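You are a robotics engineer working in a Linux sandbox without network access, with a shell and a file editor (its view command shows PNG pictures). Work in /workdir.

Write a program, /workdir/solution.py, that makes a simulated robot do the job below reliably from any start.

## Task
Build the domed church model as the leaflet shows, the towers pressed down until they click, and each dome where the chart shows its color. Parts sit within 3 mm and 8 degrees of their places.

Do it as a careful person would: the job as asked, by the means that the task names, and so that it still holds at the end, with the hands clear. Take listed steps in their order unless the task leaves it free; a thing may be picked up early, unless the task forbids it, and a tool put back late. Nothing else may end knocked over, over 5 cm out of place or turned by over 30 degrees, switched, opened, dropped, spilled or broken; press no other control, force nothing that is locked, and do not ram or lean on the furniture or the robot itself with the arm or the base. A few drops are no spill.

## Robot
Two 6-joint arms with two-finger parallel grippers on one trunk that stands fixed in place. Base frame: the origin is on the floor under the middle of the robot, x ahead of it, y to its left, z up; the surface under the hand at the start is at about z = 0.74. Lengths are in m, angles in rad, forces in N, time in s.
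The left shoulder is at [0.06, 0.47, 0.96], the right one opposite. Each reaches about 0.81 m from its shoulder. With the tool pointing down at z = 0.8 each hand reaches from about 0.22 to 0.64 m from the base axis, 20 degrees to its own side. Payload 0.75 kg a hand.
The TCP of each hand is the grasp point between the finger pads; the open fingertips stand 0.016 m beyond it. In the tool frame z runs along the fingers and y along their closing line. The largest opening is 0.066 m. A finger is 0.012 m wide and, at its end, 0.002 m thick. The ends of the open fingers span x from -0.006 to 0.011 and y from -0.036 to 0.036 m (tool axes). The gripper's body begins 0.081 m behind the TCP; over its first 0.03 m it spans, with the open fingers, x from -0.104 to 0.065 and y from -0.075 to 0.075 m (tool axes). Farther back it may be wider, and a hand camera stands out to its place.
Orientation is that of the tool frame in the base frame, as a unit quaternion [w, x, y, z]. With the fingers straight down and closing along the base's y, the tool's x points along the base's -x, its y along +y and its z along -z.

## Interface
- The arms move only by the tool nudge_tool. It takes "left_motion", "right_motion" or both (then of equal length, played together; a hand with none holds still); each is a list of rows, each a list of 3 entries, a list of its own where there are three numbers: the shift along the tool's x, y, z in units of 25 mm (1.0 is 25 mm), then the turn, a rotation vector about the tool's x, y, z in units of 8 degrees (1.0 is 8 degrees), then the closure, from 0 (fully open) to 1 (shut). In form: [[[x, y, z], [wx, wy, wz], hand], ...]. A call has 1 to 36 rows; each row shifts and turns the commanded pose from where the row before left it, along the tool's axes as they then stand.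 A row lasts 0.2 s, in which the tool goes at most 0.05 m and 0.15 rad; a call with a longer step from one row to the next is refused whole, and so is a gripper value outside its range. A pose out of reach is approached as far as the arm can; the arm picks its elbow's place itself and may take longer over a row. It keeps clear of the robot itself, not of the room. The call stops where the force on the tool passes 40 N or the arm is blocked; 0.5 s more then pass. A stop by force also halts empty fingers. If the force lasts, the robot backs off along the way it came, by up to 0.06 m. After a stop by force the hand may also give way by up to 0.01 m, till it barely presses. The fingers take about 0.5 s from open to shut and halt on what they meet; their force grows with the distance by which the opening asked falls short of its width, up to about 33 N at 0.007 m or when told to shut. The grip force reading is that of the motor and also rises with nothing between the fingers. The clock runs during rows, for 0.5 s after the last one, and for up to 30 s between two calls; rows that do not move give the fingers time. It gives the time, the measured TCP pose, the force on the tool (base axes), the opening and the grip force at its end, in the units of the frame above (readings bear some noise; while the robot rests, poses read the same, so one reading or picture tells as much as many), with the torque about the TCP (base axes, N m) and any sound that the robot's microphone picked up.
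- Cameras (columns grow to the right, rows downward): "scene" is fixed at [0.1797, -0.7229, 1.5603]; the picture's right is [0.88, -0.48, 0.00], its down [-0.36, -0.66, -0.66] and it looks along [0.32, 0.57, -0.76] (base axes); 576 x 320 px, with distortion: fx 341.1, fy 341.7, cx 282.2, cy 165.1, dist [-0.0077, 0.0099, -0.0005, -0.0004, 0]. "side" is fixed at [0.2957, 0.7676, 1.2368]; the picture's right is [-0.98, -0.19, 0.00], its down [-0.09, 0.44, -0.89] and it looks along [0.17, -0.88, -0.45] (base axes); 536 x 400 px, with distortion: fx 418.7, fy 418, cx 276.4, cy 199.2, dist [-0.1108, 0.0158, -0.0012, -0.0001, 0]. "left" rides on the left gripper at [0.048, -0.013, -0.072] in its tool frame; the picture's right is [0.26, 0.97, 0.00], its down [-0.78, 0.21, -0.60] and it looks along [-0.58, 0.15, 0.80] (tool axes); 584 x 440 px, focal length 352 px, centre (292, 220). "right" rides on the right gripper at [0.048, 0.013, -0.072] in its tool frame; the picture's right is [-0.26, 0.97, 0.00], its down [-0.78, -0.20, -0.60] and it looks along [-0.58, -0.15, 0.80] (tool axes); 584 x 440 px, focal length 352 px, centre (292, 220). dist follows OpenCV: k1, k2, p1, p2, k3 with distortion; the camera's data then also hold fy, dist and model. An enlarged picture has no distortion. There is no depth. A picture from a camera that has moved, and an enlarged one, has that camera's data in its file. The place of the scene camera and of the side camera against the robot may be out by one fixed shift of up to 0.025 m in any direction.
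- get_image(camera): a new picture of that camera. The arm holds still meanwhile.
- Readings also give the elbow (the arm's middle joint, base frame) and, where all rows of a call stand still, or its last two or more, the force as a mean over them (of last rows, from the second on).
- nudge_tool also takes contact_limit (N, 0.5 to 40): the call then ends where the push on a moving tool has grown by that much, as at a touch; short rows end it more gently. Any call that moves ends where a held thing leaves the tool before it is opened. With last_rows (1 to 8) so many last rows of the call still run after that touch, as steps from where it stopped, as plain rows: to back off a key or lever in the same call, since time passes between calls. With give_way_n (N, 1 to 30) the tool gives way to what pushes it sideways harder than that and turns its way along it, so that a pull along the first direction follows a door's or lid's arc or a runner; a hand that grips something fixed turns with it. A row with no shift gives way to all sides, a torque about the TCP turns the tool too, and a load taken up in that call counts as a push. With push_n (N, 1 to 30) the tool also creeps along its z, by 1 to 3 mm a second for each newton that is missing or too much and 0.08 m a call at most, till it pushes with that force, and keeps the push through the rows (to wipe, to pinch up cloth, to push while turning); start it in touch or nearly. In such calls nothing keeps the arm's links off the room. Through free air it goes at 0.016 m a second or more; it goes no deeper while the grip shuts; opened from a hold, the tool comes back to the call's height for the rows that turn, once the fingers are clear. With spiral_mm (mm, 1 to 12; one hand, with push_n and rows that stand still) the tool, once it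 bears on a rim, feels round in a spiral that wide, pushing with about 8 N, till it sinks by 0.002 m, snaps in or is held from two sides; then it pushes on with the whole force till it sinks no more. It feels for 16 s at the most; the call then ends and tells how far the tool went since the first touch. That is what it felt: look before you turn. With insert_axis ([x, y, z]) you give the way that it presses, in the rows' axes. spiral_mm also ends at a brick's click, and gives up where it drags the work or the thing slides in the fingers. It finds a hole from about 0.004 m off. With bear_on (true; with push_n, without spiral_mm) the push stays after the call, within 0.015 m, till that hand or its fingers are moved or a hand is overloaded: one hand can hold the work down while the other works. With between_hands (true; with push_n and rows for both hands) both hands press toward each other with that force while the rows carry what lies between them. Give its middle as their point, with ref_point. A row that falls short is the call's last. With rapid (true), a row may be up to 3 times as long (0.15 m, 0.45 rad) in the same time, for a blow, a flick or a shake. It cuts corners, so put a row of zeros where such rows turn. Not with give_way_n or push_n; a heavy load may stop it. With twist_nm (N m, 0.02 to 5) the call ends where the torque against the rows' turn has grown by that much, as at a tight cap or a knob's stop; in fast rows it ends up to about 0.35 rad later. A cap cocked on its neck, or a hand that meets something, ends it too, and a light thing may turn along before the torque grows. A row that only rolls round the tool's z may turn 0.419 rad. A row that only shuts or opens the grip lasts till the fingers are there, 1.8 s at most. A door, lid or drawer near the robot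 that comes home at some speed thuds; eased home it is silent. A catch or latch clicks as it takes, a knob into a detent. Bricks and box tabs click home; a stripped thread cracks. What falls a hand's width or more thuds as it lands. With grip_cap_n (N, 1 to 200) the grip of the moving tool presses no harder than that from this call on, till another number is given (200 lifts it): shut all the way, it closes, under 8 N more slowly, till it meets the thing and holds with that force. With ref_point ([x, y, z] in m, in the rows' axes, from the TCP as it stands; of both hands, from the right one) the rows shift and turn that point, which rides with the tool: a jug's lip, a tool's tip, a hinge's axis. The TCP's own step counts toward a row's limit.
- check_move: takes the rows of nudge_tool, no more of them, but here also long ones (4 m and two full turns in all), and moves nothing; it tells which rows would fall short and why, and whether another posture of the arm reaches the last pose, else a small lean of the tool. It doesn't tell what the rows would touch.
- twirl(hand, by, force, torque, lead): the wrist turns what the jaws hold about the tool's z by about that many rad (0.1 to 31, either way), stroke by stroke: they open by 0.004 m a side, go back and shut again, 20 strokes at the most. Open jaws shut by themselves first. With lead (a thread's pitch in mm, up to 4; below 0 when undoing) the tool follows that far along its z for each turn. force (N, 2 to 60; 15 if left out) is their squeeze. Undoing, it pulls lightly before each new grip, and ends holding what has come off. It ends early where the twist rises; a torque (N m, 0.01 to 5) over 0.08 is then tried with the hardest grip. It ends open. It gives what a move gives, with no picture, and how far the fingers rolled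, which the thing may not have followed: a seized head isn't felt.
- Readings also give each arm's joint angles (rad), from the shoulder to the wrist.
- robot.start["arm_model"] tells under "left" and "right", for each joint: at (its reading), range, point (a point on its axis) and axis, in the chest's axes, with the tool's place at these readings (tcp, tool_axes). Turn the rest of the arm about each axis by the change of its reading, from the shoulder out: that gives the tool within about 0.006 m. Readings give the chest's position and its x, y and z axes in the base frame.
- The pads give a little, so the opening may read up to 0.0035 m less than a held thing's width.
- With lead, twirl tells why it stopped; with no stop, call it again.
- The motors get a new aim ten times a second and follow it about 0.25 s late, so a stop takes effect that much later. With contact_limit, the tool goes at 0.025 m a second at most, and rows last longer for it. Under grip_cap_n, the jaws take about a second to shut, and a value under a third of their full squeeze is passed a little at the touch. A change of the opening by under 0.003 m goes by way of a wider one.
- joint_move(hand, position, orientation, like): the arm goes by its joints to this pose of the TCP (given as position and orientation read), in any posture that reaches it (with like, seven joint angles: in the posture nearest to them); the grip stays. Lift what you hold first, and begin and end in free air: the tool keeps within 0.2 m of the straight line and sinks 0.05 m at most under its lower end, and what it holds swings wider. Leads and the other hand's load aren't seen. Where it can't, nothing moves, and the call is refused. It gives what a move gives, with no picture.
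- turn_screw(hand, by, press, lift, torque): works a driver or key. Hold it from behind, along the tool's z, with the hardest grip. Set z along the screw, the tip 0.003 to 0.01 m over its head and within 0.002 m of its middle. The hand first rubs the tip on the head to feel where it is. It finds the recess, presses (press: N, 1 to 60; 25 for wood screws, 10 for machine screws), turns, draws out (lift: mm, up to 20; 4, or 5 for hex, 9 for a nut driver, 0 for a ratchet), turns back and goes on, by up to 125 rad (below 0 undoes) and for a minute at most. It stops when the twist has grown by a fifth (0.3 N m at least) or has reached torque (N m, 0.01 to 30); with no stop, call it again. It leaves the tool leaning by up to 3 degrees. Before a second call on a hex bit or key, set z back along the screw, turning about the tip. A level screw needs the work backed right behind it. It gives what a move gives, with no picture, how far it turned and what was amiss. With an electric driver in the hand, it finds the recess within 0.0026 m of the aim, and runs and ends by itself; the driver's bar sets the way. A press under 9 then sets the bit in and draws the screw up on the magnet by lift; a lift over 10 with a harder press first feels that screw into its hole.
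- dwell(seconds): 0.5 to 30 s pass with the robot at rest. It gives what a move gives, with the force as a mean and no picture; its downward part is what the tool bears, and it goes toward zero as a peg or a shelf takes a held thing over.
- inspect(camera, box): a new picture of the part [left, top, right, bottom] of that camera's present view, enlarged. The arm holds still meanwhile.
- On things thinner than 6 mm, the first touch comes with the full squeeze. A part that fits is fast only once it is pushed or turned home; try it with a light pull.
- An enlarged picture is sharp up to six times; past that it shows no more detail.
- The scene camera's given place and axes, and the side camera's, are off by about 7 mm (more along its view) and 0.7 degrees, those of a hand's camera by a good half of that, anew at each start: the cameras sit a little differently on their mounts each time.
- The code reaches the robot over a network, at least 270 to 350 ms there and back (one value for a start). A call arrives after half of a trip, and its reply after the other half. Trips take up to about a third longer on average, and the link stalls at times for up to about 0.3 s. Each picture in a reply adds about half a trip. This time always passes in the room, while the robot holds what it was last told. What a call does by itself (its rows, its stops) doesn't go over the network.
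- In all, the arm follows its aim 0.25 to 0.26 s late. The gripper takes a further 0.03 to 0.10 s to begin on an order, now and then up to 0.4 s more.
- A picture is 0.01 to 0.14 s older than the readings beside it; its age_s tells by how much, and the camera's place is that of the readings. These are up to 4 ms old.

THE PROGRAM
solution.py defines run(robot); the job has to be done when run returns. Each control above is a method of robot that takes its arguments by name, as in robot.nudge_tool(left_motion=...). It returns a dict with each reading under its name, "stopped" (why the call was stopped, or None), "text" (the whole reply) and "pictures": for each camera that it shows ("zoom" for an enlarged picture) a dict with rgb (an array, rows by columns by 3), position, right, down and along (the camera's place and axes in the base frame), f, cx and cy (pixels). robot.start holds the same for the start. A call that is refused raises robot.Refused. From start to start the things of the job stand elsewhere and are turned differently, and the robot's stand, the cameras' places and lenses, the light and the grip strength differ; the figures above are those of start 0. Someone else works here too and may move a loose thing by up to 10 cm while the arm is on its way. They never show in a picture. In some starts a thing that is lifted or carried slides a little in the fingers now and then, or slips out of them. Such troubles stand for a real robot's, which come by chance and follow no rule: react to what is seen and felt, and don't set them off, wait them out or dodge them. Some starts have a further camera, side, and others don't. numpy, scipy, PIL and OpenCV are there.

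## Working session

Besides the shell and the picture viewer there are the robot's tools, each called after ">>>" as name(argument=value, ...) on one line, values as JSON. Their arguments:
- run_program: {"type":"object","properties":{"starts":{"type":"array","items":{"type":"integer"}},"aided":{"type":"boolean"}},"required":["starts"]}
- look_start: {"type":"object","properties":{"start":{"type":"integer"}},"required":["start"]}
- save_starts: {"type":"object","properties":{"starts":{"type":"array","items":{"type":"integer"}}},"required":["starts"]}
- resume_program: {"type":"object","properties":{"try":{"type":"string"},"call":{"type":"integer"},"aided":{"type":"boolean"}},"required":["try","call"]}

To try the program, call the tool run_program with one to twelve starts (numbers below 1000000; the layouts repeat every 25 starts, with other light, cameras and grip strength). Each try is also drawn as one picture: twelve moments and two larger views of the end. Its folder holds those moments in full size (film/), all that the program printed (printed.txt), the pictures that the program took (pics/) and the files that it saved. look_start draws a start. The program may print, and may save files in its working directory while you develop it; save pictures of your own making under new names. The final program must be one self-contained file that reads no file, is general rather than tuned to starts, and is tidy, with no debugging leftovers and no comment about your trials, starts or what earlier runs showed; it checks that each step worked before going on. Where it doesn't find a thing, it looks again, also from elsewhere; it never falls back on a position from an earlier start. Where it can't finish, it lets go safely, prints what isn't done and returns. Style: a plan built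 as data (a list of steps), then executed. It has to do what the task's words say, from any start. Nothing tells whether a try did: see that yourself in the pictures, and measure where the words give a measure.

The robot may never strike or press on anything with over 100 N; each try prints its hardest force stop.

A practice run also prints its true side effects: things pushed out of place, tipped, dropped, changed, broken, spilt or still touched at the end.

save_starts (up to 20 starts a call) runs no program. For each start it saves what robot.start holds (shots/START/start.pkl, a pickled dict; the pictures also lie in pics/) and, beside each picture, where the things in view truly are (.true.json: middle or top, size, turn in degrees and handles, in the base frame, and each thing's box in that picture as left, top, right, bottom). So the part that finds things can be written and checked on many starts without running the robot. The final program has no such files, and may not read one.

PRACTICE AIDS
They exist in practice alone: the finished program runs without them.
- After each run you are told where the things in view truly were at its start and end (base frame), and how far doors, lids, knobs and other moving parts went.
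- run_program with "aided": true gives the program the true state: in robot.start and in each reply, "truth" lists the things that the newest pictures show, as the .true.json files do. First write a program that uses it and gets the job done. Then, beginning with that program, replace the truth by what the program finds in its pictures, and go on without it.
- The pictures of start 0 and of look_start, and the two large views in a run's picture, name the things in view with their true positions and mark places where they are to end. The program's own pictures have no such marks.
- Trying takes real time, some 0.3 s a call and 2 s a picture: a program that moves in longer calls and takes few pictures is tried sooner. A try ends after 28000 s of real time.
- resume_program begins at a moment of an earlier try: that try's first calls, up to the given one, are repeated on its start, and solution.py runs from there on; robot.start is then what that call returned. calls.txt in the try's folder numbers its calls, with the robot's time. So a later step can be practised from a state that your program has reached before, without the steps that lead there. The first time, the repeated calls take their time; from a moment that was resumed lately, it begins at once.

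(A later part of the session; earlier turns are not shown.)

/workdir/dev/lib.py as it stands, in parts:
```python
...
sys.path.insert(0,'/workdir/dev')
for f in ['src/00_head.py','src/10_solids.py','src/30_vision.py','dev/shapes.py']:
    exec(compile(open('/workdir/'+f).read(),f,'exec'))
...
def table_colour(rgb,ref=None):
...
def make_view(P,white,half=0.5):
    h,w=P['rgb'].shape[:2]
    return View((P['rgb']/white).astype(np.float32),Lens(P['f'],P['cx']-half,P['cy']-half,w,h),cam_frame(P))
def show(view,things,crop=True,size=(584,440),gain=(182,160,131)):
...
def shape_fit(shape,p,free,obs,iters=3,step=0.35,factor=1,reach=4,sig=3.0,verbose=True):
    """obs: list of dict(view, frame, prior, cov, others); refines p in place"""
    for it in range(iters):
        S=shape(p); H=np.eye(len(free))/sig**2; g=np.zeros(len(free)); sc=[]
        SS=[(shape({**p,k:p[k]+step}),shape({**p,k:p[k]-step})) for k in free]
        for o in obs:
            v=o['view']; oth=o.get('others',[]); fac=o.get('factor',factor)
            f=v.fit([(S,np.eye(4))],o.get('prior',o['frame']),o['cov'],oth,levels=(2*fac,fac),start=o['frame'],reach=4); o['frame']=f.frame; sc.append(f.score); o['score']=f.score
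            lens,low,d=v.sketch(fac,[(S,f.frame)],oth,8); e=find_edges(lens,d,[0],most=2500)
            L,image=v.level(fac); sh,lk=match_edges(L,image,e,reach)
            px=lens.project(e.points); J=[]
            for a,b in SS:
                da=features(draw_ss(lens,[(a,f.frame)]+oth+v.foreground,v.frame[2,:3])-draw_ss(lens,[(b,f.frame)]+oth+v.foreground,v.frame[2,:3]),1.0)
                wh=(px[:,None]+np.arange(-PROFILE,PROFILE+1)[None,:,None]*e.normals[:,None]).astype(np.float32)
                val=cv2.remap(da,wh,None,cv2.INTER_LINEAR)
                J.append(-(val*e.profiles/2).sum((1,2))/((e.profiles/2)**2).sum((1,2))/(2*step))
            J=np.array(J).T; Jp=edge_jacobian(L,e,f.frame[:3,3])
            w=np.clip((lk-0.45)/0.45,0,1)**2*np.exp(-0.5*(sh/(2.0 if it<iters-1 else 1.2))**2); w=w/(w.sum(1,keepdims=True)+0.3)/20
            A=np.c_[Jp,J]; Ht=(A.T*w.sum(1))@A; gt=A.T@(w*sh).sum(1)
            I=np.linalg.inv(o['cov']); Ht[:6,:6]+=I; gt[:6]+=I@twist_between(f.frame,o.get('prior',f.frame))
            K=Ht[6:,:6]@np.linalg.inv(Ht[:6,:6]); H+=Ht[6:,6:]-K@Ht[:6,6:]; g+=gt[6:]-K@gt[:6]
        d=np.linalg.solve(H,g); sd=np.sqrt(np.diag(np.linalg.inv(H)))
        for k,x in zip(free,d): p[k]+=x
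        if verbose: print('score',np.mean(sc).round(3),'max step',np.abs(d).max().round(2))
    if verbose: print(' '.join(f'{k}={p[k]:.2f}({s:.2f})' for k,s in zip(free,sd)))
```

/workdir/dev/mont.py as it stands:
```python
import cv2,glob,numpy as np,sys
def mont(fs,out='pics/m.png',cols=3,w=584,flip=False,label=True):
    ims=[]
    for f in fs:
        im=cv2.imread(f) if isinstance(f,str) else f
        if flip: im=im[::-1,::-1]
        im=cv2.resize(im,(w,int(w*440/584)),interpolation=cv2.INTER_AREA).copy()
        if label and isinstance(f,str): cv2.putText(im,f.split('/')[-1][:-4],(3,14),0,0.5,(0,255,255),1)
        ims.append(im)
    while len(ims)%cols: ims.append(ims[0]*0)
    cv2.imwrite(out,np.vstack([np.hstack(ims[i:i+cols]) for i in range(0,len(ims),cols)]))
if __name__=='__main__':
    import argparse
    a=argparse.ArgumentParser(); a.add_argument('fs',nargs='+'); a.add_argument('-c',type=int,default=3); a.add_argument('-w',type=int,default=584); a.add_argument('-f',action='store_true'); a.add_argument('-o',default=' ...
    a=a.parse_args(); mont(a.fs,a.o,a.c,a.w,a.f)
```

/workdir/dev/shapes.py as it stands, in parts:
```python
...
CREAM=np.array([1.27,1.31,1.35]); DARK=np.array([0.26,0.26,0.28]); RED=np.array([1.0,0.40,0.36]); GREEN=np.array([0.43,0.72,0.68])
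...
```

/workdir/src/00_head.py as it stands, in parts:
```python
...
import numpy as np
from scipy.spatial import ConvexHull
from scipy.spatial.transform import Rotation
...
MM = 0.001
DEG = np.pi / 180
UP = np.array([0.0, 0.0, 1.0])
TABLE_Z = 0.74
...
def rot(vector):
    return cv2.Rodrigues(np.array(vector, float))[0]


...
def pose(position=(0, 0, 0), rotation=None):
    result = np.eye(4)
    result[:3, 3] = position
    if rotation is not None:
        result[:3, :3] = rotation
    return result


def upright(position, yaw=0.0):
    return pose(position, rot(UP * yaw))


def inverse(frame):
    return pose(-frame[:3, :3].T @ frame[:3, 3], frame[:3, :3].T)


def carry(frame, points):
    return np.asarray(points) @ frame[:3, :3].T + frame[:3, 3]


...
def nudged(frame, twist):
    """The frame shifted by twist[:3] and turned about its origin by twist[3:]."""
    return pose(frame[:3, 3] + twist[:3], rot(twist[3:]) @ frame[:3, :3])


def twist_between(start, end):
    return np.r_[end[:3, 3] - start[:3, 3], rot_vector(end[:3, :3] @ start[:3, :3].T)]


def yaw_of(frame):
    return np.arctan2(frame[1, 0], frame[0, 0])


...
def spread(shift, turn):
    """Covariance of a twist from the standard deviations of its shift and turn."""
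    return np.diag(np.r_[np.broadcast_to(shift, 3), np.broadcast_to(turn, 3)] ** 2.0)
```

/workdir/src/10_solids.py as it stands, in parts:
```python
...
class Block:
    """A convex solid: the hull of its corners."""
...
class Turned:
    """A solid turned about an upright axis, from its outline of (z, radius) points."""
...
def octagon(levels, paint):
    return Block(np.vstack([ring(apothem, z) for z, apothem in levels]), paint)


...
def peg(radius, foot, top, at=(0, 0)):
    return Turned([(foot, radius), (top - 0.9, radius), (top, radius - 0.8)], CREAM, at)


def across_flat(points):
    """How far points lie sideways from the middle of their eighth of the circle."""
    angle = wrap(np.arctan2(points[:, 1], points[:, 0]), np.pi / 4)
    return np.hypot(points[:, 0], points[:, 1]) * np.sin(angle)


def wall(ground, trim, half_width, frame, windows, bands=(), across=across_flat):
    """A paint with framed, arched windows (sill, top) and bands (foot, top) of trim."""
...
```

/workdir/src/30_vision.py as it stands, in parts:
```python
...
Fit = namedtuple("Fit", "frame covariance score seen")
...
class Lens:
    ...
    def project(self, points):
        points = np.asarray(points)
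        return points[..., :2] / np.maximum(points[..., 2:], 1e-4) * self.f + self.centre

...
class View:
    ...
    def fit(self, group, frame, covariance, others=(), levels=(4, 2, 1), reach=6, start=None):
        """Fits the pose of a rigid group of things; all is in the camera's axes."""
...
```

```bash
cd /workdir; cat > src/40_kinematics.py <<'EOF'
# ---------------------------------------------------------------------------
# The arms' geometry, and what the pictures tell about their hidden errors
# ---------------------------------------------------------------------------

HANDS = ("left", "right")
SIDE = {"left": 1, "right": -1}
SHOULDER = {hand: np.array([0.06, 0.47 * SIDE[hand], 0.96]) for hand in HANDS}
UPPER_ARM = np.array([0.05955, 0.0, 0.3])
FOREARM, WRIST_TO_TCP = 0.3, 0.1997
JOINT_AXES = np.array([[0, 0, 1], [0, 1, 0], [0, 1, 0], [0, 0, 1], [0, 1, 0], [0, 0, 1]], float)
JOINT_LOW = np.array([-3.0, -1.7, 0.42, -2.9, 0.12, -2.95])
JOINT_HIGH = np.array([3.0, 1.16, 2.85, 2.9, 2.1, 2.95])
FINGERS_DOWN = np.diag([-1.0, 1.0, -1.0])


def forward(hand, joints):
    """The tool's pose, and each joint's axis and a point on it."""
    rotation, point, axes, points = np.eye(3), SHOULDER[hand], [], []
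    links = (None, UPPER_ARM, UP * FOREARM, None, None, UP * WRIST_TO_TCP)
    for axis, angle, link in zip(JOINT_AXES, joints, links):
        axes.append(rotation @ axis)
        points.append(point)
        rotation = rotation @ rot(axis * angle)
        if link is not None:
            point = point + rotation @ link
    return pose(point, rotation), np.array(axes), np.array(points)


def joints_for(hand, tool):
    """The joint angles (elbow up) that give this tool pose, or None beyond the arm's length."""
    wrist = tool[:3, 3] - tool[:3, 2] * WRIST_TO_TCP - SHOULDER[hand]
    upper, crook = np.linalg.norm(UPPER_ARM), np.arctan2(UPPER_ARM[0], UPPER_ARM[2])
    cosine = (wrist @ wrist - upper ** 2 - FOREARM ** 2) / (2 * upper * FOREARM)
    if abs(cosine) > 1:
        return None
    bend, waist = np.arccos(cosine), np.arctan2(wrist[1], wrist[0])
    rise = (np.arctan2(np.hypot(*wrist[:2]), wrist[2])
            - np.arctan2(FOREARM * np.sin(bend), upper + FOREARM * cosine))
    rest = (rot(UP * waist) @ rot([0, rise + bend, 0])).T @ tool[:3, :3]
    return np.array([waist, rise - crook, bend + crook, np.arctan2(rest[1, 2], rest[0, 2]),
                     np.arccos(np.clip(rest[2, 2], -1, 1)), np.arctan2(rest[2, 1], -rest[2, 0])])


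def reachable(hand, tool):
    joints = joints_for(hand, tool)
    return joints is not None and (joints > JOINT_LOW).all() and (joints < JOINT_HIGH).all()


def read_joints(reply, hand):
    signs = np.array([-SIDE[hand], 1, 1, -SIDE[hand], 1, -SIDE[hand]])
    return np.delete(reply[hand + "_joint angles"], 2) * signs


def read_tool(reply, hand):
    w, x, y, z = reply[hand + "_orientation"]
    return pose(reply[hand + "_position"], Rotation.from_quat([x, y, z, w]).as_matrix())


def read_camera(picture):
    axes = np.array([picture["right"], picture["down"], picture["along"]]).T
    return pose(picture["position"], Rotation.from_matrix(axes).as_matrix())


def lever(offset):
    """Takes a twist about one point to the same twist about a point `offset` away."""
    result = np.eye(6)
    result[:3, 3:] = np.cross(offset, np.eye(3))
    return result


def turned_axes(rotation):
    return np.kron(np.eye(2), rotation)


Sighting = namedtuple("Sighting", "hand joints tool fit stand")


class Calibration:
    """Joint offsets and camera mounts, fitted to sightings of the base and of the fingers."""

    def __init__(self, start):
        self.given_mount = {hand: inverse(read_tool(start, hand)) @ read_camera(start["pictures"][hand])
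                            for hand in HANDS}
        self.mount = dict(self.given_mount)
        self.mount_spread = {hand: spread(5 * MM, 0.5 * DEG) for hand in HANDS}
        self.offsets = {hand: np.zeros(6) for hand in HANDS}
        self.sightings, self.stands = [], []
        self.covariance = None

    def set_mount(self, hand, mount, covariance):
        self.given_mount[hand] = self.mount[hand] = mount
        self.mount_spread[hand] = covariance

    def true_tool(self, hand, joints, tool):
        return forward(hand, joints + self.offsets[hand])[0] @ inverse(forward(hand, joints)[0]) @ tool

    def reading_for(self, hand, tool):
        """The pose that the arm reads when the tool truly has this one."""
        return forward(hand, joints_for(hand, tool) - self.offsets[hand])[0]

    def linearised(self, sighting):
        """A sighting's misfit, and how the unknowns change it."""
        hand, stand = sighting.hand, self.stands[sighting.stand]
        tool = self.true_tool(hand, sighting.joints, sighting.tool)
        camera = tool @ self.mount[hand]
        _, axes, points = forward(hand, sighting.joints + self.offsets[hand])
        column = 12 * HANDS.index(hand)
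        rows = np.zeros((6, 24 + 6 * len(self.stands)))
        rows[:, column:column + 6] = -np.c_[np.cross(axes, stand[:3, 3] - points), axes].T
        rows[:, column + 6:column + 12] = -lever(stand[:3, 3] - camera[:3, 3]) @ turned_axes(tool[:3, :3])
        rows[:, 24 + 6 * sighting.stand:30 + 6 * sighting.stand] = np.eye(6)
        misfit = twist_between(inverse(camera) @ stand, sighting.fit.frame)
        return misfit, turned_axes(camera[:3, :3].T) @ rows

    def priors(self):
        """(covariance, pull) for each block of six unknowns."""
        for hand in HANDS:
            yield np.diag([0.02, 0.015, 0.02, 0.04, 0.04, 0.03]) ** 2, -self.offsets[hand]
            yield self.mount_spread[hand], twist_between(self.mount[hand], self.given_mount[hand])
        for stand in self.stands:
            level = upright(np.r_[stand[:2, 3], TABLE_Z], yaw_of(stand))
            yield spread([1, 1, 1 * MM], [0.001, 0.001, 1]), twist_between(stand, level)

    def solve(self, rounds=3):
        for _ in range(rounds):
            blocks = [(np.linalg.inv(covariance), pull) for covariance, pull in self.priors()]
            total = block_diag(*[information for information, _ in blocks])
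            pull = np.concatenate([information @ pull for information, pull in blocks])
            for sighting in self.sightings:
                misfit, rows = self.linearised(sighting)
                weight = np.linalg.inv(sighting.fit.covariance + spread(0.4 * MM, 0.1 * DEG))
                weight /= np.sqrt(1 + misfit @ weight @ misfit / 12)
                total += rows.T @ weight @ rows
                pull += rows.T @ weight @ misfit
            self.covariance = np.linalg.inv(total)
            steps = (self.covariance @ pull).reshape(-1, 6)
            for index, hand in enumerate(HANDS):
                self.offsets[hand] = self.offsets[hand] + steps[2 * index]
                self.mount[hand] = nudged(self.mount[hand], steps[2 * index + 1])
            self.stands = [nudged(stand, step) for stand, step in zip(self.stands, steps[4:])]


EOF
sed -i 's/^from scipy.spatial import ConvexHull/from scipy.linalg import block_diag\nfrom scipy.spatial import ConvexHull/' src/00_head.py
sed -i "s#'src/30_vision.py',#'src/30_vision.py','src/40_kinematics.py',#" dev/lib.py
cat >> dev/shapes.py <<'EOF'
FING0=dict(zt=16.,xa=-2.5,xb=8.3,t=1.8,xc=-19.,xd=17.8,tb=21.8,tc=21.8,w=33.)
def finger_shape(p):
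    S=[]
    for s in (-1,1):
        c=[(x,y,p['zt']) for x in (p['xa'],p['xb']) for y in (0,p['t'])]+[(p['xc'],0,-30),(p['xd'],0,-30),(p['xd'],p['tb'],-30),(p['xc'],p['tb'],-30)]
        S.append(Block([(x,s*(y+p['w']),z) for x,y,z in c],BLACK))
    return S
EOF
cat > /tmp/a.py <<'EOF'
exec(open('/workdir/dev/lib.py').read())
cals={}
for run in ('009_start0','009_start5'):
    B,out=pickle.load(open(f'dev/cal_{run}.pkl','rb')); st,_=pickle.load(open(f'runs/{run}/log.pkl','rb'))
    c=Calibration(st); c.stands=[B]
    c.sightings=[Sighting(o['h'],read_joints(o['r'],o['h']),o['cam']@inverse(c.given_mount[o['h']]),Fit(*o['fit']),0) for o in out]
    t=time.time(); c.solve(8); print(time.time()-t,twist_between(B,c.stands[0])*1000)
    for h in HANDS: print(h,c.offsets[h]*1000,twist_between(c.given_mount[h],c.mount[h])*1000)
    print(np.sqrt(np.diag(c.covariance))*1000)
    print(np.median(np.abs([c.linearised(s)[0] for s in c.sightings]),0)*1000)
    print(max(np.abs(twist_between(forward(s.hand,s.joints)[0],s.tool)).max() for s in c.sightings))
    cals[run]=(c.offsets,c.mount,c.given_mount)
pickle.dump(cals,open('dev/cals.pkl','wb'))
# fingers
st,log=pickle.load(open('runs/010_start0/log.pkl','rb'))
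off,mount,_=cals['009_start0']
p=dict(FING0); ims=[]
for l in log:
    if l[1]=='fingers' and l[4] in (0,0.5,0.7):
        h=l[0]; P=l[3]['pictures'][h]; v=make_view(P,table_colour(P['rgb'],table_colour(st['pictures'][h]['rgb'])))
        S=finger_shape(dict(p,w=l[2][h+'_width']*500))
        f=v.fit([(S,np.eye(4))],inverse(mount[h]),spread(0.002,0.01),levels=(4,2,1))
        print(h,l[4],f.score,twist_between(mount[h],inverse(f.frame))*1000)
        v.colour=v.colour**0.6
        ims.append(show(v,[(S,f.frame)],crop=False)[1])
mont(ims)
EOF
python3 /tmp/a.py
```

```text
0.2562851905822754 [-2.947 -1.956 -1.115 -0.281  0.67  -5.6  ]
left [-25.209   7.321  -5.489  45.441 -21.962  11.385] [-3.873 -0.511  8.417 -3.696 -6.164  0.961]
right [-27.116   3.251  -1.242  45.498  40.539 -12.988] [ 5.203  1.173 -5.098  3.658 -2.204 -1.504]
[0.502 1.17  1.446 0.403 1.056 8.357 0.237 0.439 0.417 0.59  0.566 8.328 0.575 1.339 1.488 0.435 0.983 8.355 0.235 0.496 0.362 0.588 0.558 8.311 0.297 0.288 0.488 0.569 0.597 0.737]
[0.164 0.181 0.328 1.464 1.492 0.507]
0.00416266240464371
0.24586892127990723 [-0.     0.025 -0.562  1.504  0.748  0.964]
left [  9.914   1.661  -6.188 -18.594  19.173  -1.157] [-2.843 -2.038  1.265  3.579 -0.206 -0.352]
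right [  6.111   2.335  -1.285 -14.657  -1.504 -22.543] [ 2.49   5.525 -1.257  6.391 -3.767 -2.452]
[0.491 1.105 1.224 0.394 0.953 8.341 0.246 0.443 0.384 0.562 0.552 8.333 0.465 1.106 1.396 0.406 1.058 8.36  0.247 0.479 0.379 0.567 0.531 8.316 0.28  0.289 0.517 0.575 0.59  0.707]
[0.167 0.148 0.279 1.127 1.633 0.777]
0.006217373229171839
left 0 0.35616876600291164 [-1.144 -0.892  3.124 -1.704 -2.057  0.611]
left 0.5 0.30417723270205904 [-1.711 -1.097  3.694  1.772 -1.277 -5.448]
left 0.7 0.2959268253546966 [-0.287 -0.596  0.378 -0.986 -1.552  2.646]
right 0 0.3141320349709603 [-2.375 -0.424  5.303 -4.69  -0.574 14.11 ]
right 0.5 0.31219972053615586 [-1.416 -1.852  2.871 -4.195 -0.479  4.959]
right 0.7 0.2587851183823886 [-1.225 -2.662  2.615 -5.165 -0.239 -3.513]
```

View /workdir/pics/m.png

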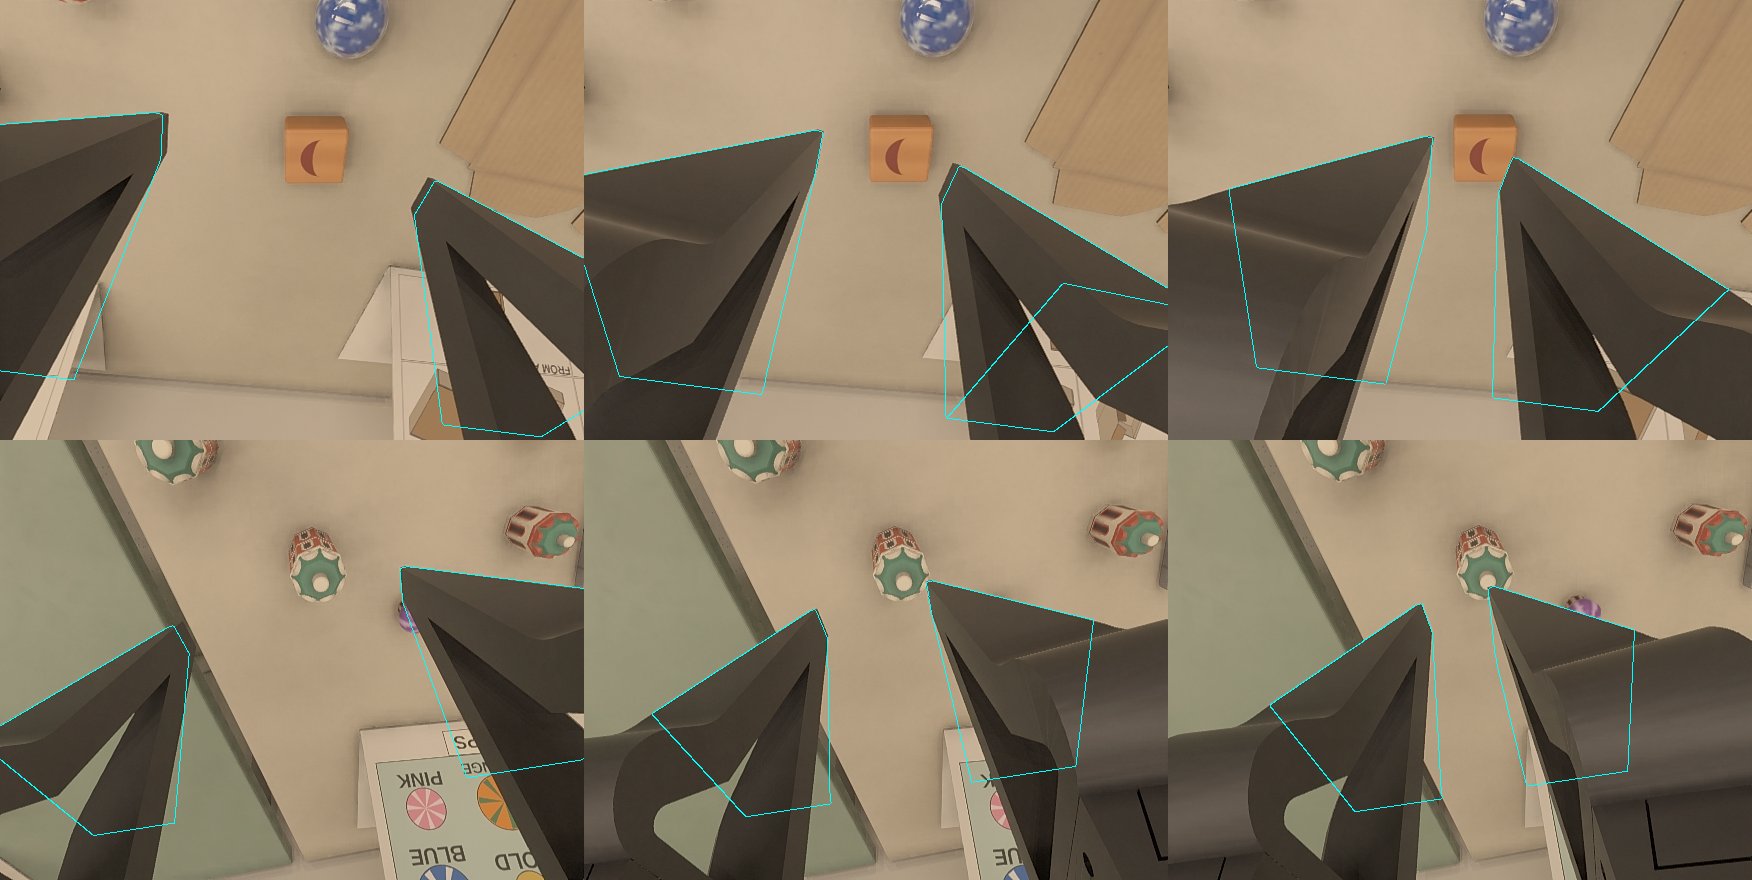

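```bash
cd /workdir; cat > /tmp/a.py <<'EOF'
exec(open('/workdir/dev/lib.py').read())
from scipy.optimize import least_squares
np.set_printoptions(precision=2)
for run in ('009_start0','009_start5'):
    B,out=pickle.load(open(f'dev/cal_{run}.pkl','rb')); st,_=pickle.load(open(f'runs/{run}/log.pkl','rb'))
    c=Calibration(st)
    a=np.array([twist_between(forward(o['h'],read_joints(o['r'],o['h']))[0],read_tool(o['r'],o['h'])) for o in out])*1000
    b=np.array([twist_between(read_tool(o['r'],o['h']),o['cam']@inverse(c.given_mount[o['h']])) for o in out])*1000
    print(a.mean(0),a.std(0),'|',b.mean(0),b.std(0))
    for h in HANDS:
        O=[o for o in out if o['h']==h]
        def res(x,mask):
            global UPPER_ARM,FOREARM
            x=x*mask; r=[]
            for o in O:
                T=o['cam']@inverse(c.given_mount[h]); UPPER_ARM=np.array([0.05955,0,.3]); FOREARM=.3
                q=joints_for(h,T); UPPER_ARM=np.array([0.05955,x[20],.3+x[18]]); FOREARM=.3+x[19]
                C=inverse(pose(SHOULDER[h]))@forward(h,q+x[:6])[0]@nudged(c.given_mount[h],x[6:12])
                C=nudged(pose(SHOULDER[h]),x[12:18])@C
                tw=twist_between(inverse(C)@nudged(B,np.array([0,0,0,0,0,x[21]])),o['fit'][0])
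                r.append(np.linalg.solve(np.linalg.cholesky(o['fit'][1]+spread(0.0003,0.001)),tw))
            return np.r_[np.ravel(r),x/0.03]
        for name,idx in (('off',list(range(12))+[21]),('+xyz',list(range(15))+[21]),('+tilt',list(range(17))+[21]),('+len',list(range(17))+[18,19,20,21])):
            mask=np.zeros(22); mask[idx]=1
            s=least_squares(res,np.zeros(22),args=(mask,),loss='soft_l1'); x=s.x*mask*1000
            print(run,h,name,f'{s.cost:.0f}',x[:6],x[6:9],x[12:])
EOF
python3 /tmp/a.py
```

```text
[ 0.04  0.   -0.03 -0.07 -0.23  0.15] [0.26 0.26 0.33 1.34 1.32 1.34] | [-0.03  1.17 -0.41  1.11 -0.77 -0.78] [0.92 0.8  0.46 1.38 1.28 0.94]
009_start0 left off 40 [-20.17   6.26  -6.48  45.42 -20.78   6.11] [-3.91 -0.27  8.25] [-0.   0.   0.   0.   0.   0.   0.   0.   0.  -0.5]
009_start0 left +xyz 38 [-12.1    6.77  -4.75  45.44 -22.42   6.07] [-3.83 -0.32  8.74] [-4.48 -3.31  1.36 -0.    0.    0.    0.    0.    0.    7.64]
009_start0 left +tilt 35 [-12.23   7.45  -4.8   44.96 -22.53   5.83] [-3.82 -0.29  8.7 ] [-4.52 -3.26  1.29  0.6  -1.85  0.   -0.    0.    0.    7.75]
009_start0 left +len 32 [-12.98   6.47  -4.92  44.27 -22.18   5.5 ] [-3.87 -0.05  8.94] [-5.57 -3.6   1.05  2.01 -2.49  0.    0.35  0.14  1.48  7.62]
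009_start0 right off 105 [-27.77   8.38 -12.8   44.87  43.76  -7.09] [ 4.67  0.63 -4.68] [-0.    0.    0.    0.    0.    0.    0.    0.    0.   -6.63]
009_start0 right +xyz 43 [-13.15   2.61  -0.76  45.58  40.07  -7.13] [ 5.21  0.83 -4.9 ] [ 8.06 -3.69  1.18 -0.   -0.    0.    0.    0.    0.    7.91]
009_start0 right +tilt 43 [-13.15   1.92  -0.59  45.67  40.08  -7.13] [ 5.22  0.83 -4.85] [ 8.09 -3.64  1.23 -0.6   0.24  0.   -0.    0.    0.    7.92]
009_start0 right +len 43 [-13.36   1.69  -0.46  45.41  39.97  -7.25] [ 5.25  0.83 -4.92] [ 8.36 -3.7   1.23 -0.45  0.63  0.   -0.06 -0.11  0.38  7.97]
[ 0.15 -0.25  0.01  0.12 -0.08  0.14] [0.37 0.31 0.36 1.2  1.19 1.4 ] | [-0.14 -0.43 -0.08 -0.91 -0.13 -0.29] [0.65 0.76 0.34 1.77 2.14 1.01]
009_start5 left off 38 [  9.98  -0.03  -5.23 -18.71  18.98  -1.23] [-2.74 -2.18  1.45] [-0.    0.    0.    0.    0.    0.    0.    0.    0.    1.97]
009_start5 left +xyz 35 [  5.05   1.09  -4.65 -18.71  17.38  -1.29] [-2.93 -2.16  2.05] [ 1.97  2.64  1.36 -0.    0.    0.    0.    0.    0.   -2.84]
009_start5 left +tilt 30 [  5.26   1.69  -4.92 -18.13  17.45  -0.98] [-2.93 -2.2   1.88] [ 1.98  2.69  1.07 -2.04  1.15  0.   -0.    0.    0.   -3.02]
009_start5 left +len 26 [  5.16   4.19  -6.   -18.4   18.1   -1.03] [-3.29 -2.09  2.38] [ 0.67  3.7   1.06 -3.14 -0.57 -0.    0.64  1.05  0.28 -3.07]
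009_start5 right off 46 [  6.41   2.59  -2.55 -15.09  -0.54 -12.14] [ 2.56  5.15 -1.69] [-0.    0.    0.    0.    0.    0.    0.    0.    0.    0.37]
009_start5 right +xyz 45 [  3.66   2.26  -2.42 -15.06  -0.22 -12.13] [ 2.62  5.17 -1.83] [-1.17  1.42 -0.27  0.    0.    0.    0.    0.    0.   -2.42]
009_start5 right +tilt 28 [  4.16  10.49  -3.35 -13.79  -0.89 -11.42] [ 2.42  5.17 -2.24] [-1.37  1.04 -0.79  2.77 -8.23 -0.    0.    0.    0.   -2.99]
009_start5 right +len 28 [  4.33  11.31  -3.77 -13.58  -0.56 -11.32] [ 2.34  5.14 -2.17] [-1.81  0.94 -0.92  3.06 -8.93 -0.    0.19  0.22 -0.38 -3.  ]
```

```bash
cd /workdir; python3 - <<'EOF'
s=open('src/40_kinematics.py').read()
i=s.index('class Calibration:')
s=s[:i]+'''class Calibration:
    """Each arm's joint offsets, camera mount and footing, fitted to sightings of things.

    The things stand upright on the table; their poses (stands) are fitted along.
    """

    def __init__(self, start):
        self.given_mount = {hand: inverse(read_tool(start, hand)) @ read_camera(start["pictures"][hand])
                            for hand in HANDS}
        self.mount = dict(self.given_mount)
        self.mount_prior = {hand: (self.mount[hand], spread(5 * MM, 0.5 * DEG)) for hand in HANDS}
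        self.offsets = {hand: np.zeros(6) for hand in HANDS}
        self.footing = {hand: pose(SHOULDER[hand]) for hand in HANDS}
        self.sightings, self.stands = [], []
        self.covariance = None

    def root(self, hand):
        return self.footing[hand] @ pose(-SHOULDER[hand])

    def true_tool(self, hand, joints, tool):
        bent = forward(hand, joints + self.offsets[hand])[0]
        return self.root(hand) @ bent @ inverse(forward(hand, joints)[0]) @ tool

    def joints_for(self, hand, tool):
        """The joint readings at which the tool truly has this pose, or None."""
        joints = joints_for(hand, inverse(self.root(hand)) @ tool)
        return None if joints is None else joints - self.offsets[hand]

    def linearised(self, sighting):
        """A sighting's misfit, and how the unknowns change it."""
        hand, stand = sighting.hand, self.stands[sighting.stand]
        tool = self.true_tool(hand, sighting.joints, sighting.tool)
        camera, spot = tool @ self.mount[hand], stand[:3, 3]
        _, axes, points = forward(hand, sighting.joints + self.offsets[hand])
        rows = np.zeros((6, 6 + len(self.stands), 6))
        first = 3 * HANDS.index(hand)
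        rows[:, first] = -np.c_[np.cross(axes, spot - points), axes].T
        rows[:, first + 1] = -lever(spot - camera[:3, 3]) @ turned_axes(tool[:3, :3])
        rows[:, first + 2] = -lever(spot - SHOULDER[hand])
        rows[:, 6 + sighting.stand] = np.eye(6)
        misfit = twist_between(inverse(camera) @ stand, sighting.fit.frame)
        return misfit, turned_axes(camera[:3, :3].T) @ rows.reshape(6, -1)

    def priors(self):
        """(covariance, pull) for each block of six unknowns."""
        for hand in HANDS:
            mount, covariance = self.mount_prior[hand]
            yield np.diag([0.025, 0.012, 0.012, 0.04, 0.04, 0.03]) ** 2, -self.offsets[hand]
            yield covariance, twist_between(self.mount[hand], mount)
            yield (spread(2 * MM, [0.004, 0.004, 0.0001]),
                   twist_between(self.footing[hand], pose(SHOULDER[hand])))
        for stand in self.stands:
            level = upright(np.r_[stand[:2, 3], TABLE_Z], yaw_of(stand))
            yield spread([1, 1, 0.2 * MM], [0.0005, 0.0005, 1]), twist_between(stand, level)

    def solve(self, rounds=3):
        for _ in range(rounds):
            blocks = [(np.linalg.inv(covariance), pull) for covariance, pull in self.priors()]
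            total = block_diag(*[information for information, _ in blocks])
            pull = np.concatenate([information @ pull for information, pull in blocks])
            for sighting in self.sightings:
                misfit, rows = self.linearised(sighting)
                weight = np.linalg.inv(sighting.fit.covariance + spread(0.3 * MM, 0.08 * DEG))
                weight /= np.sqrt(1 + misfit @ weight @ misfit / 12)
                total += rows.T @ weight @ rows
                pull += rows.T @ weight @ misfit
            self.covariance = np.linalg.inv(total)
            steps = (self.covariance @ pull).reshape(-1, 6)
            for hand, (offsets, mount, footing) in zip(HANDS, steps[:6].reshape(2, 3, 6)):
                self.offsets[hand] = self.offsets[hand] + offsets
                self.mount[hand] = nudged(self.mount[hand], mount)
                self.footing[hand] = nudged(self.footing[hand], footing)
            self.stands = [nudged(stand, step) for stand, step in zip(self.stands, steps[6:])]


'''
open('src/40_kinematics.py','w').write(s)
s=open('dev/shapes.py').read()
i=s.index('FING0')
s=s[:i]+'''FING0=dict(zt=16.3,xa=-2.,xb=8.3,t=1.8,xc=-18.,xd=17.8,tb=21.8,yi=3.5,y0=0.)
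def finger_shape(p):
    S=[]
    k=(16+60)/46
    for s in (-1,1):
        a=np.array([(p['xa'],p['y0'],p['zt']),(p['xb'],p['y0'],p['zt']),(p['xb'],p['t'],p['zt']),(p['xa'],p['t'],p['zt'])])
        b=np.array([(p['xc'],p['yi'],-30),(p['xd'],p['yi'],-30),(p['xd'],p['tb'],-30),(p['xc'],p['tb'],-30)])
        c=np.vstack([a,a+(b-a)*k])
        S.append(Block([(x,s*(y+WID[0]),z) for x,y,z in c],BLACK))
    return S
WID=[33.]
'''
open('dev/shapes.py','w').write(s)
s=open('dev/lib.py').read()
s=s.replace("""        SS=[(shape({**p,k:p[k]+step}),shape({**p,k:p[k]-step})) for k in free]
        for o in obs:
""","""        for o in obs:
            q={**p,**o.get('p',{})}; WID[0]=o.get('w',33.); S=shape(q)
            SS=[(shape({**q,k:p[k]+step}),shape({**q,k:p[k]-step})) for k in free]
""").replace("S=shape(p); H=","H=")
s+='''
def get_cal(run):
    B,out=pickle.load(open(f'dev/cal_{run}.pkl','rb')); st=pickle.load(open(f'shots/{run.split("start")[1]}/start.pkl','rb'))
    c=Calibration(st); c.stands=[B]
    c.sightings=[Sighting(o['h'],read_joints(o['r'],o['h']),o['cam']@inverse(c.given_mount[o['h']]),Fit(*o['fit']),0) for o in out]
    c.solve(8); return c
def true_cam(c,h,r,P): return c.true_tool(h,read_joints(r,h),read_camera(P)@inverse(c.given_mount[h]))@c.mount[h]
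'''
open('dev/lib.py','w').write(s)
EOF
cat > /tmp/a.py <<'EOF'
exec(open('/workdir/dev/lib.py').read())
c=get_cal('009_start0'); c5=get_cal('009_start5')
for k in (c,c5):
    for h in HANDS: print(h,k.offsets[h]*1000,twist_between(k.given_mount[h],k.mount[h])*1000,twist_between(pose(SHOULDER[h]),k.footing[h])*1000)
st,log=pickle.load(open('runs/010_start0/log.pkl','rb'))
p=dict(FING0); obs=[]
def add(h,P,st,w,k):
    v=make_view(P,table_colour(P['rgb'],table_colour(st['pictures'][h]['rgb'])))
    M=inverse(k.mount[h]); z=M[:3,2]
    cov=spread(0.0005,0.001); cov[3:,3:]+=np.outer(z,z)*0.02**2
    obs.append(dict(view=v,frame=M,prior=M,cov=cov,w=w*500,h=h,k=k))
for l in log:
    if l[1]=='fingers' and l[4] in (0,0.3,0.5): add(l[0],l[3]['pictures'][l[0]],st,l[2][l[0]+'_width'],c)
st5=pickle.load(open('shots/5/start.pkl','rb'))
for h in HANDS: add(h,st5['pictures'][h],st5,st5[h+'_width'],c5)
shape_fit(finger_shape,p,'zt xa xb t xc xd tb yi y0'.split(),obs,iters=4,factor=2)
for o in obs: print(o['h'],o['w'],o['score'],twist_between(o['k'].mount[o['h']],inverse(o['frame']))*1000)
pickle.dump(p,open('dev/finger_p.pkl','wb'))
EOF
python3 /tmp/a.py
```

```text
left [-24.891   7.469  -5.214  45.243 -22.288  11.893] [-3.918 -0.52   8.527 -3.349 -6.231  0.005] [-0.347  0.156  1.076  0.581 -1.541 -0.   ]
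right [-26.081   1.666  -0.708  45.496  40.154 -12.691] [ 5.122  1.132 -4.863  3.461 -2.149 -1.56 ] [ 0.347 -0.156  1.16  -0.788  0.413 -0.   ]
left [  8.744   1.157  -4.85  -18.204  17.585  -1.062] [-2.944 -2.186  1.943  3.069 -0.175 -0.686] [ 0.109  0.688  0.964 -1.818  1.264  0.   ]
right [  7.22    8.09   -2.922 -13.898  -0.787 -21.401] [ 2.271  5.637 -2.033  5.453 -2.816 -1.942] [-0.109 -0.688 -0.479  1.25  -6.478  0.   ]
score 0.648 max step 1.17
score 0.846 max step 0.39
score 0.85 max step 0.2
score 0.849 max step 0.13
zt=17.51(0.67) xa=-2.08(0.53) xb=7.98(0.40) t=1.91(0.88) xc=-18.98(0.57) xd=17.64(0.45) tb=22.71(1.03) yi=4.98(0.24) y0=0.26(0.22)
left 33.050000000000004 0.938866950679926 [ 0.072 -0.916 -0.231 -0.107 -0.099  3.694]
left 23.099999999999998 0.9600458305431021 [ 0.251 -1.032 -0.629 -0.13  -0.094  2.853]
left 16.45 0.978977360559404 [ 0.078 -0.981 -0.319 -0.124  0.015  2.609]
right 33.050000000000004 0.7401458947846111 [-0.403 -1.108  0.598  0.106  0.195  6.317]
right 23.05 0.8640885056481746 [-0.287 -0.913  0.435  0.025  0.082  8.052]
right 16.45 0.7697396186137948 [-0.254 -0.939  0.314  0.021  0.144  7.634]
left 33.050000000000004 0.7661019940763871 [ 0.053  0.73  -0.548 -0.356 -0.204 -4.332]
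right 32.849999999999994 0.7761648921303408 [-0.146  1.3    1.056 -0.169 -0.16   6.206]
```

```bash
cd /workdir; cat >> dev/shapes.py <<'EOF'
def tower_shape(p):
    a,hw=p['a'],p['hw']; rows=p['rows']; st=p['st']
    wins=[(p['w0']+k*st,p['w1']+k*st) for k in range(rows)]
    bands=[(p['b0']+k*p['bs'],p['b0']+k*p['bs']+p['bt']) for k in range(rows)]
    S=[octagon([(0,a),(hw-p['tc'],a)],wall(p['ground'],p['trim'],p['ww'],p['fr'],wins,bands)),
       octagon([(hw-p['tc'],a+p['oc']),(hw,a+p['oc'])],p['trim']),
       octagon([(hw,p['ab']),(p['hr'],p['ar'])],GREEN),peg(p['pr'],p['hr'],p['top'])]
    arc=np.linspace(0,np.pi,7)
    for k in range(8):
        c=[(p['g0']-p['gl']*np.sin(t)-d,p['gr']*np.cos(t),hw+p['gh']*np.sin(t)) for t in arc for d in (0,p['gt'])]
        S.append(Block(np.array(c)@rot(UP*k*np.pi/4).T,p['trim']))
    return S
SHORT0=dict(a=15.,hw=39.,tc=2.,oc=0.5,ab=14.,hr=46.,ar=9.5,pr=3.75,top=55.,rows=1,st=0,w0=8.,w1=30.,ww=2.2,fr=1.3,b0=3.,bs=0,bt=1.5,g0=15.,gl=1.5,gr=5.,gh=5.5,gt=2.,ground=CREAM*0.95,trim=RED)
TALL0=dict(a=18.,hw=64.,tc=2.,oc=0.5,ab=17.,hr=72.,ar=12.,pr=5.25,top=81.,rows=2,st=28.,w0=11.,w1=27.,ww=2.7,fr=1.5,b0=4.,bs=29.,bt=1.8,g0=18.,gl=1.8,gr=6.,gh=6.5,gt=2.,ground=RED,trim=CREAM*0.95)
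CENT0=dict(a=21.,hw=80.,tc=2.,oc=0.5,ab=20.,hr=89.,ar=14.,pr=7.,top=98.,rows=3,st=24.,w0=10.,w1=22.,ww=3.,fr=1.7,b0=4.,bs=24.,bt=1.8,g0=21.,gl=2.,gr=7.,gh=7.5,gt=2.,ground=ORANGE,trim=CREAM*0.95)
def dome_shape(p):
    hd,H=p['hd'],p['hb']
    ts=[0,0.08,0.18,0.3,0.42,0.54,0.66,0.8,1.0]
    bulb=[(hd+t*(H-hd),p['r%d'%i]) for i,t in enumerate(ts)]
    fz,fr=p['fz'],p['fr']
    return [Turned([(0,p['rd']),(hd,p['rd'])],wall(CREAM*0.85,RED*0.8,p['ww'],p['wf'],[(p['w0'],p['w1'])],[(p['b0'],p['b0']+p['bt'])])),
            Turned(bulb,p['col']),Turned([(fz-fr,0.9),(fz-fr*0.5,fr*0.87),(fz,fr),(fz+fr*0.5,fr*0.87),(fz+fr,1.1),(p['top'],0.5)],GOLD)]
def dome0(R,H,rd,col):
    d=dict(rd=rd,hd=14.,hb=H-10,top=H,fz=H-8,fr=2.3,ww=1.4,wf=0.9,w0=3.5,w1=10.5,b0=0.8,bt=1.,col=np.array(col))
    for i,r in enumerate([0.66,0.85,0.97,1,0.92,0.72,0.46,0.22,0.06]): d['r%d'%i]=r*R
    return d
def spire_shape(p):
    def paint(P):
        c=np.tile(RED*0.9,(len(P),1)); half=np.hypot(P[:,0],P[:,1])*np.sin(np.pi/8)
        c[np.abs(across_flat(P))>half-p['rib']]=CREAM*0.95
        return c
    return [octagon([(0,p['a']),(p['h0'],p['a'])],wall(CREAM*0.9,RED,p['ww'],1.1,[(p['w0'],p['w1'])],[(p['b0'],p['b0']+1.1)])),
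            octagon([(p['h0'],p['a1']),(p['h1'],p['a2'])],paint),octagon([(p['h1'],p['a3']),(p['h2'],p['a3'])],CREAM),peg(p['pr'],p['h2'],p['top'])]
SPIRE0=dict(a=14.,h0=14.,a1=15.,h1=56.,a2=7.,a3=8.,h2=58.,pr=2.75,top=67.,rib=0.7,ww=2.,w0=3.,w1=10.,b0=0.8)
def tree_shape(p):
    zs=[p['z0'],12,16,21,27,33,38,42,p['top']]
    return [Turned([(0,p['rb']),(p['hb'],p['rb']),(p['hb']+1,p['rt']),(p['z0'],p['rt'])],np.array([0.36,0.29,0.27])),Turned([(z,p['r%d'%i]) for i,z in enumerate(zs)],np.array([0.33,0.52,0.42]))]
TREE0=dict(z0=9.,top=44.,rb=10.,hb=3.,rt=6.,r0=8.,r1=12.,r2=14.5,r3=15.5,r4=14.5,r5=12.5,r6=9.5,r7=5.5,r8=2.)
EOF
cat > dev/partobs.py <<'EOF'
c=get_cal('009_start0')
st,log=pickle.load(open('runs/010_start0/log.pkl','rb'))
Bt=upright([0.461,-0.094,0.74],-np.pi/2); G=c.stands[0]@inverse(Bt)
PL={'red':(0.438,0.321,10),'tree':(0.37,0.168,149),'short':(0.454,0.15,17),'teal':(0.639,0.203,116),'central':(0.527,0.238,0),'tall':(0.532,0.1,0),'blue':(0.292,0.085,83),'spire':(0.331,-0.312,-91),'purple':(0.554,-0.365,155),'gold':(0.639,-0.266,-56),'orange':(0.429,-0.267,4),'pink':(0.295,-0.129,76),'short2':(0.27,-0.225,158)}
def table_cov(v,xy=0.003,yaw=0.1):
    A=turned_axes(v.frame[:3,:3].T); return A@spread([xy,xy,0.0004],[0.002,0.002,yaw])@A.T
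def part_obs(name,S,search=False):
    out=[]
    for h,nm,r,g,z in log:
        if nm!=name: continue
        P=g['pictures'][h]; w=table_colour(P['rgb'],table_colour(st['pictures'][h]['rgb'])); Z=z['pictures']['zoom']
        v=make_view(Z,table_colour(Z['rgb'],w)); v.frame=true_cam(c,h,r,Z)
        x,y,a=PL[name]; best=None
        for da in ((0,11,22,34) if search else (0,)):
            T=inverse(v.frame)@G@upright([x,y,0.74],(a+da)*DEG); T=inverse(v.frame)@upright(np.r_[(v.frame@T)[:2,3],0.74],yaw_of(v.frame@T))
            f=v.fit([(S,np.eye(4))],T,table_cov(v,0.01 if search else 0.003),levels=(8,8,4,4,2) if search else (4,2))
            if best is None or f.score>best[0].score: best=f,T
        W=v.frame@best[0].frame; print(name,best[0].score.round(2),(inverse(G)@W)[:3,3]*1000,round(yaw_of(W)/DEG))
        out.append(dict(view=v,frame=best[0].frame,prior=inverse(v.frame)@upright(np.r_[W[:2,3],0.74],yaw_of(W)),cov=table_cov(v),factor=2))
    return out
def unwrap(o,a,H,k=6,faces=1.0):
    v=o['view']; eye=inverse(o['frame'])[:3,3]; ang=np.round(np.arctan2(eye[1],eye[0])/(np.pi/4))*np.pi/4
    ys,zs=np.meshgrid(np.arange(-12*k,12*k)/k,np.arange(H*k,0,-1)/k)
    P=np.stack([np.full_like(ys,a),ys,zs],-1)@rot(UP*ang).T
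    im=cv2.remap(v.colour,v.lens.project(carry(o['frame'],P*MM)).astype(np.float32),None,cv2.INTER_LINEAR)
    im=np.clip(im*(220,200,170),0,255).astype(np.uint8)[:,:,::-1].copy()
    for z in range(0,H,5):
        cv2.line(im,(0,(H-z)*k),(14 if z%10==0 else 7,(H-z)*k),(255,255,0))
        if z%10==0: cv2.putText(im,str(z),(14,(H-z)*k),0,0.4,(255,255,0))
    return im
EOF
cat > /tmp/a.py <<'EOF'
exec(open('/workdir/dev/lib.py').read()); exec(open('/workdir/dev/partobs.py').read())
ims=[];uw=[]
for name,shape,p,s in (('short',tower_shape,SHORT0,0),('tall',tower_shape,TALL0,1),('central',tower_shape,CENT0,1),('spire',spire_shape,SPIRE0,0),('red',dome_shape,dome0(18,60,11.5,(1.15,.7,.7)),0),('purple',dome_shape,dome0(14.5,52,9.5,(.68,.48,.95)),0),('gold',dome_shape,dome0(11.5,46,7.5,(1,.75,.25)),0),('tree',tree_shape,TREE0,0)):
    O=part_obs(name,shape(p),s); o=O[0]
    ims.append(show(o['view'],[(shape(p),o['frame'])],size=(330,440))[1][::-1,::-1])
    if name in ('short','tall','central','spire'): uw.append(unwrap(o,p['a'],88,5))
cv2.imwrite('pics/m.png',np.vstack([np.hstack(ims[:5]),np.pad(np.hstack(ims[5:]+uw),((0,0),(0,180),(0,0)))]))
EOF
python3 /tmp/a.py
```

```text
short 0.32 [454.989 151.351 739.927] 39
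short 0.28 [455.611 150.722 740.167] 38
tall 0.31 [551.429  94.627 739.001] 14
tall 0.32 [549.382  95.738 738.716] 14
central 0.38 [526.49  231.236 738.614] 5
central 0.41 [527.651 231.049 737.819] 6
spire 0.64 [ 329.472 -311.068  739.957] -70
red 0.31 [441.556 322.499 740.549] 33
red 0.31 [442.928 321.51  740.187] 9
purple 0.45 [ 553.08  -365.45   740.119] 133
purple 0.41 [ 553.269 -365.289  739.828] 156
gold 0.37 [ 638.225 -266.572  740.298] -78
tree 0.19 [371.028 170.316 740.097] 151
tree 0.19 [370.892 170.223 740.208] 155
```

View /workdir/pics/m.png

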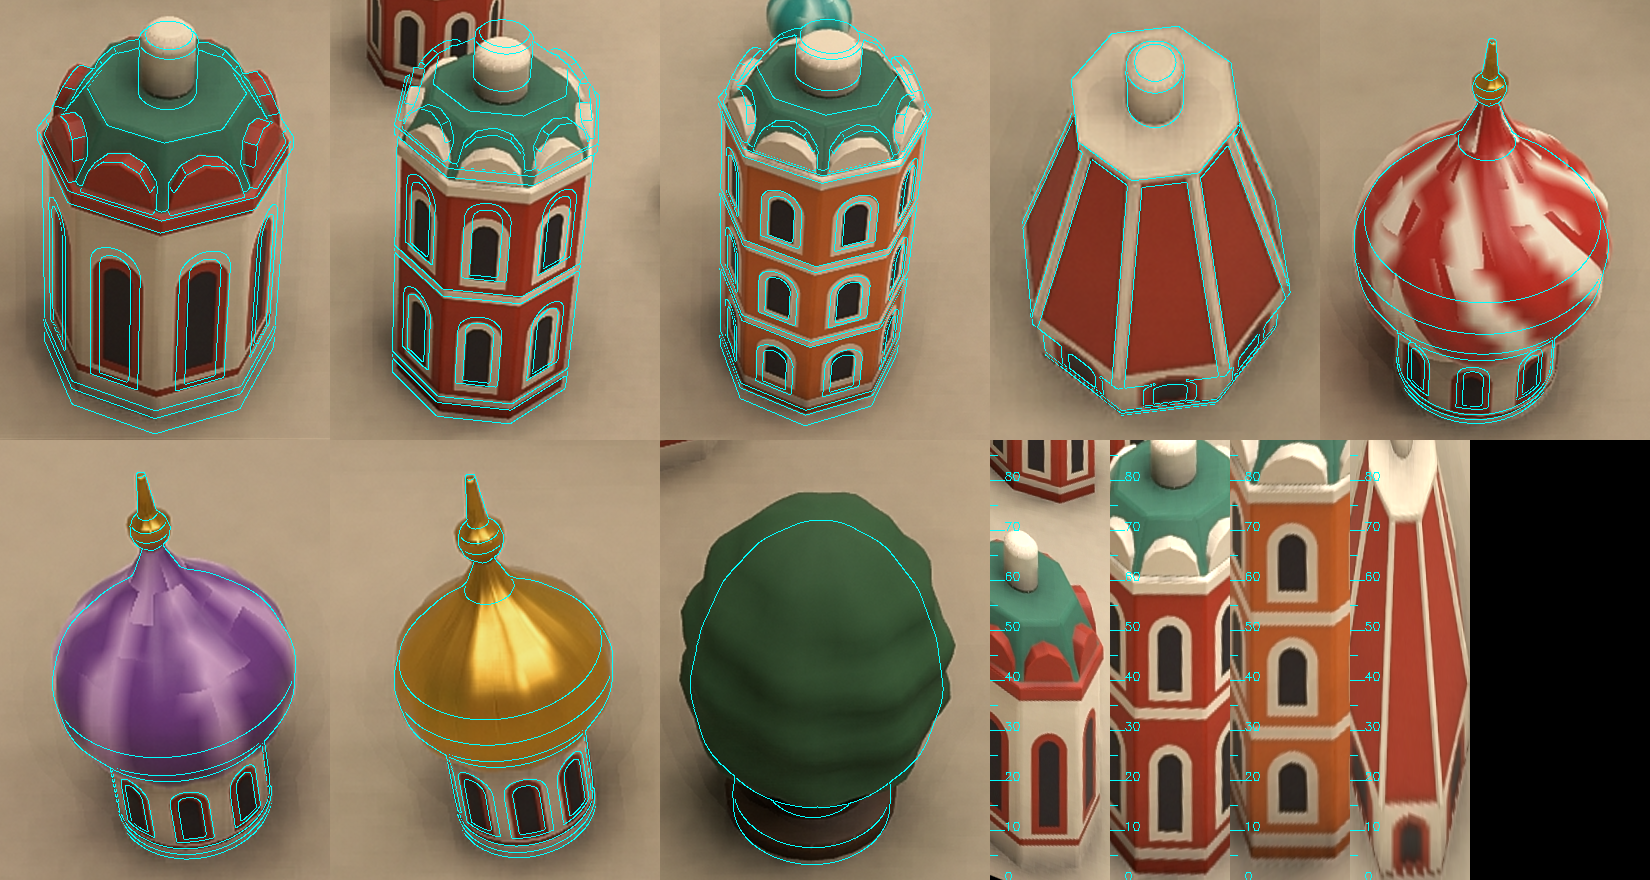

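```bash
cd /workdir; python3 - <<'EOF'
import cv2,numpy as np
a=cv2.imread('runs/005_start0/pics/002_zoom.png')[::-1,::-1]
H=cv2.getPerspectiveTransform(np.float32([[181,75],[453,92],[437,365],[164,348]]),np.float32([[20,20],[760,20],[760,760],[20,760]]))
a=cv2.warpPerspective(a,H,(780,780),flags=cv2.INTER_CUBIC)
b=cv2.imread('runs/005_start0/pics/006_zoom.png')[::-1,::-1][130:410,130:470]
b=cv2.resize(b,(947,780),interpolation=cv2.INTER_CUBIC)
cv2.imwrite('pics/m.png',((np.hstack([a,b])/255.)**0.75*255).astype(np.uint8))
EOF
```

```text
(no output)
```

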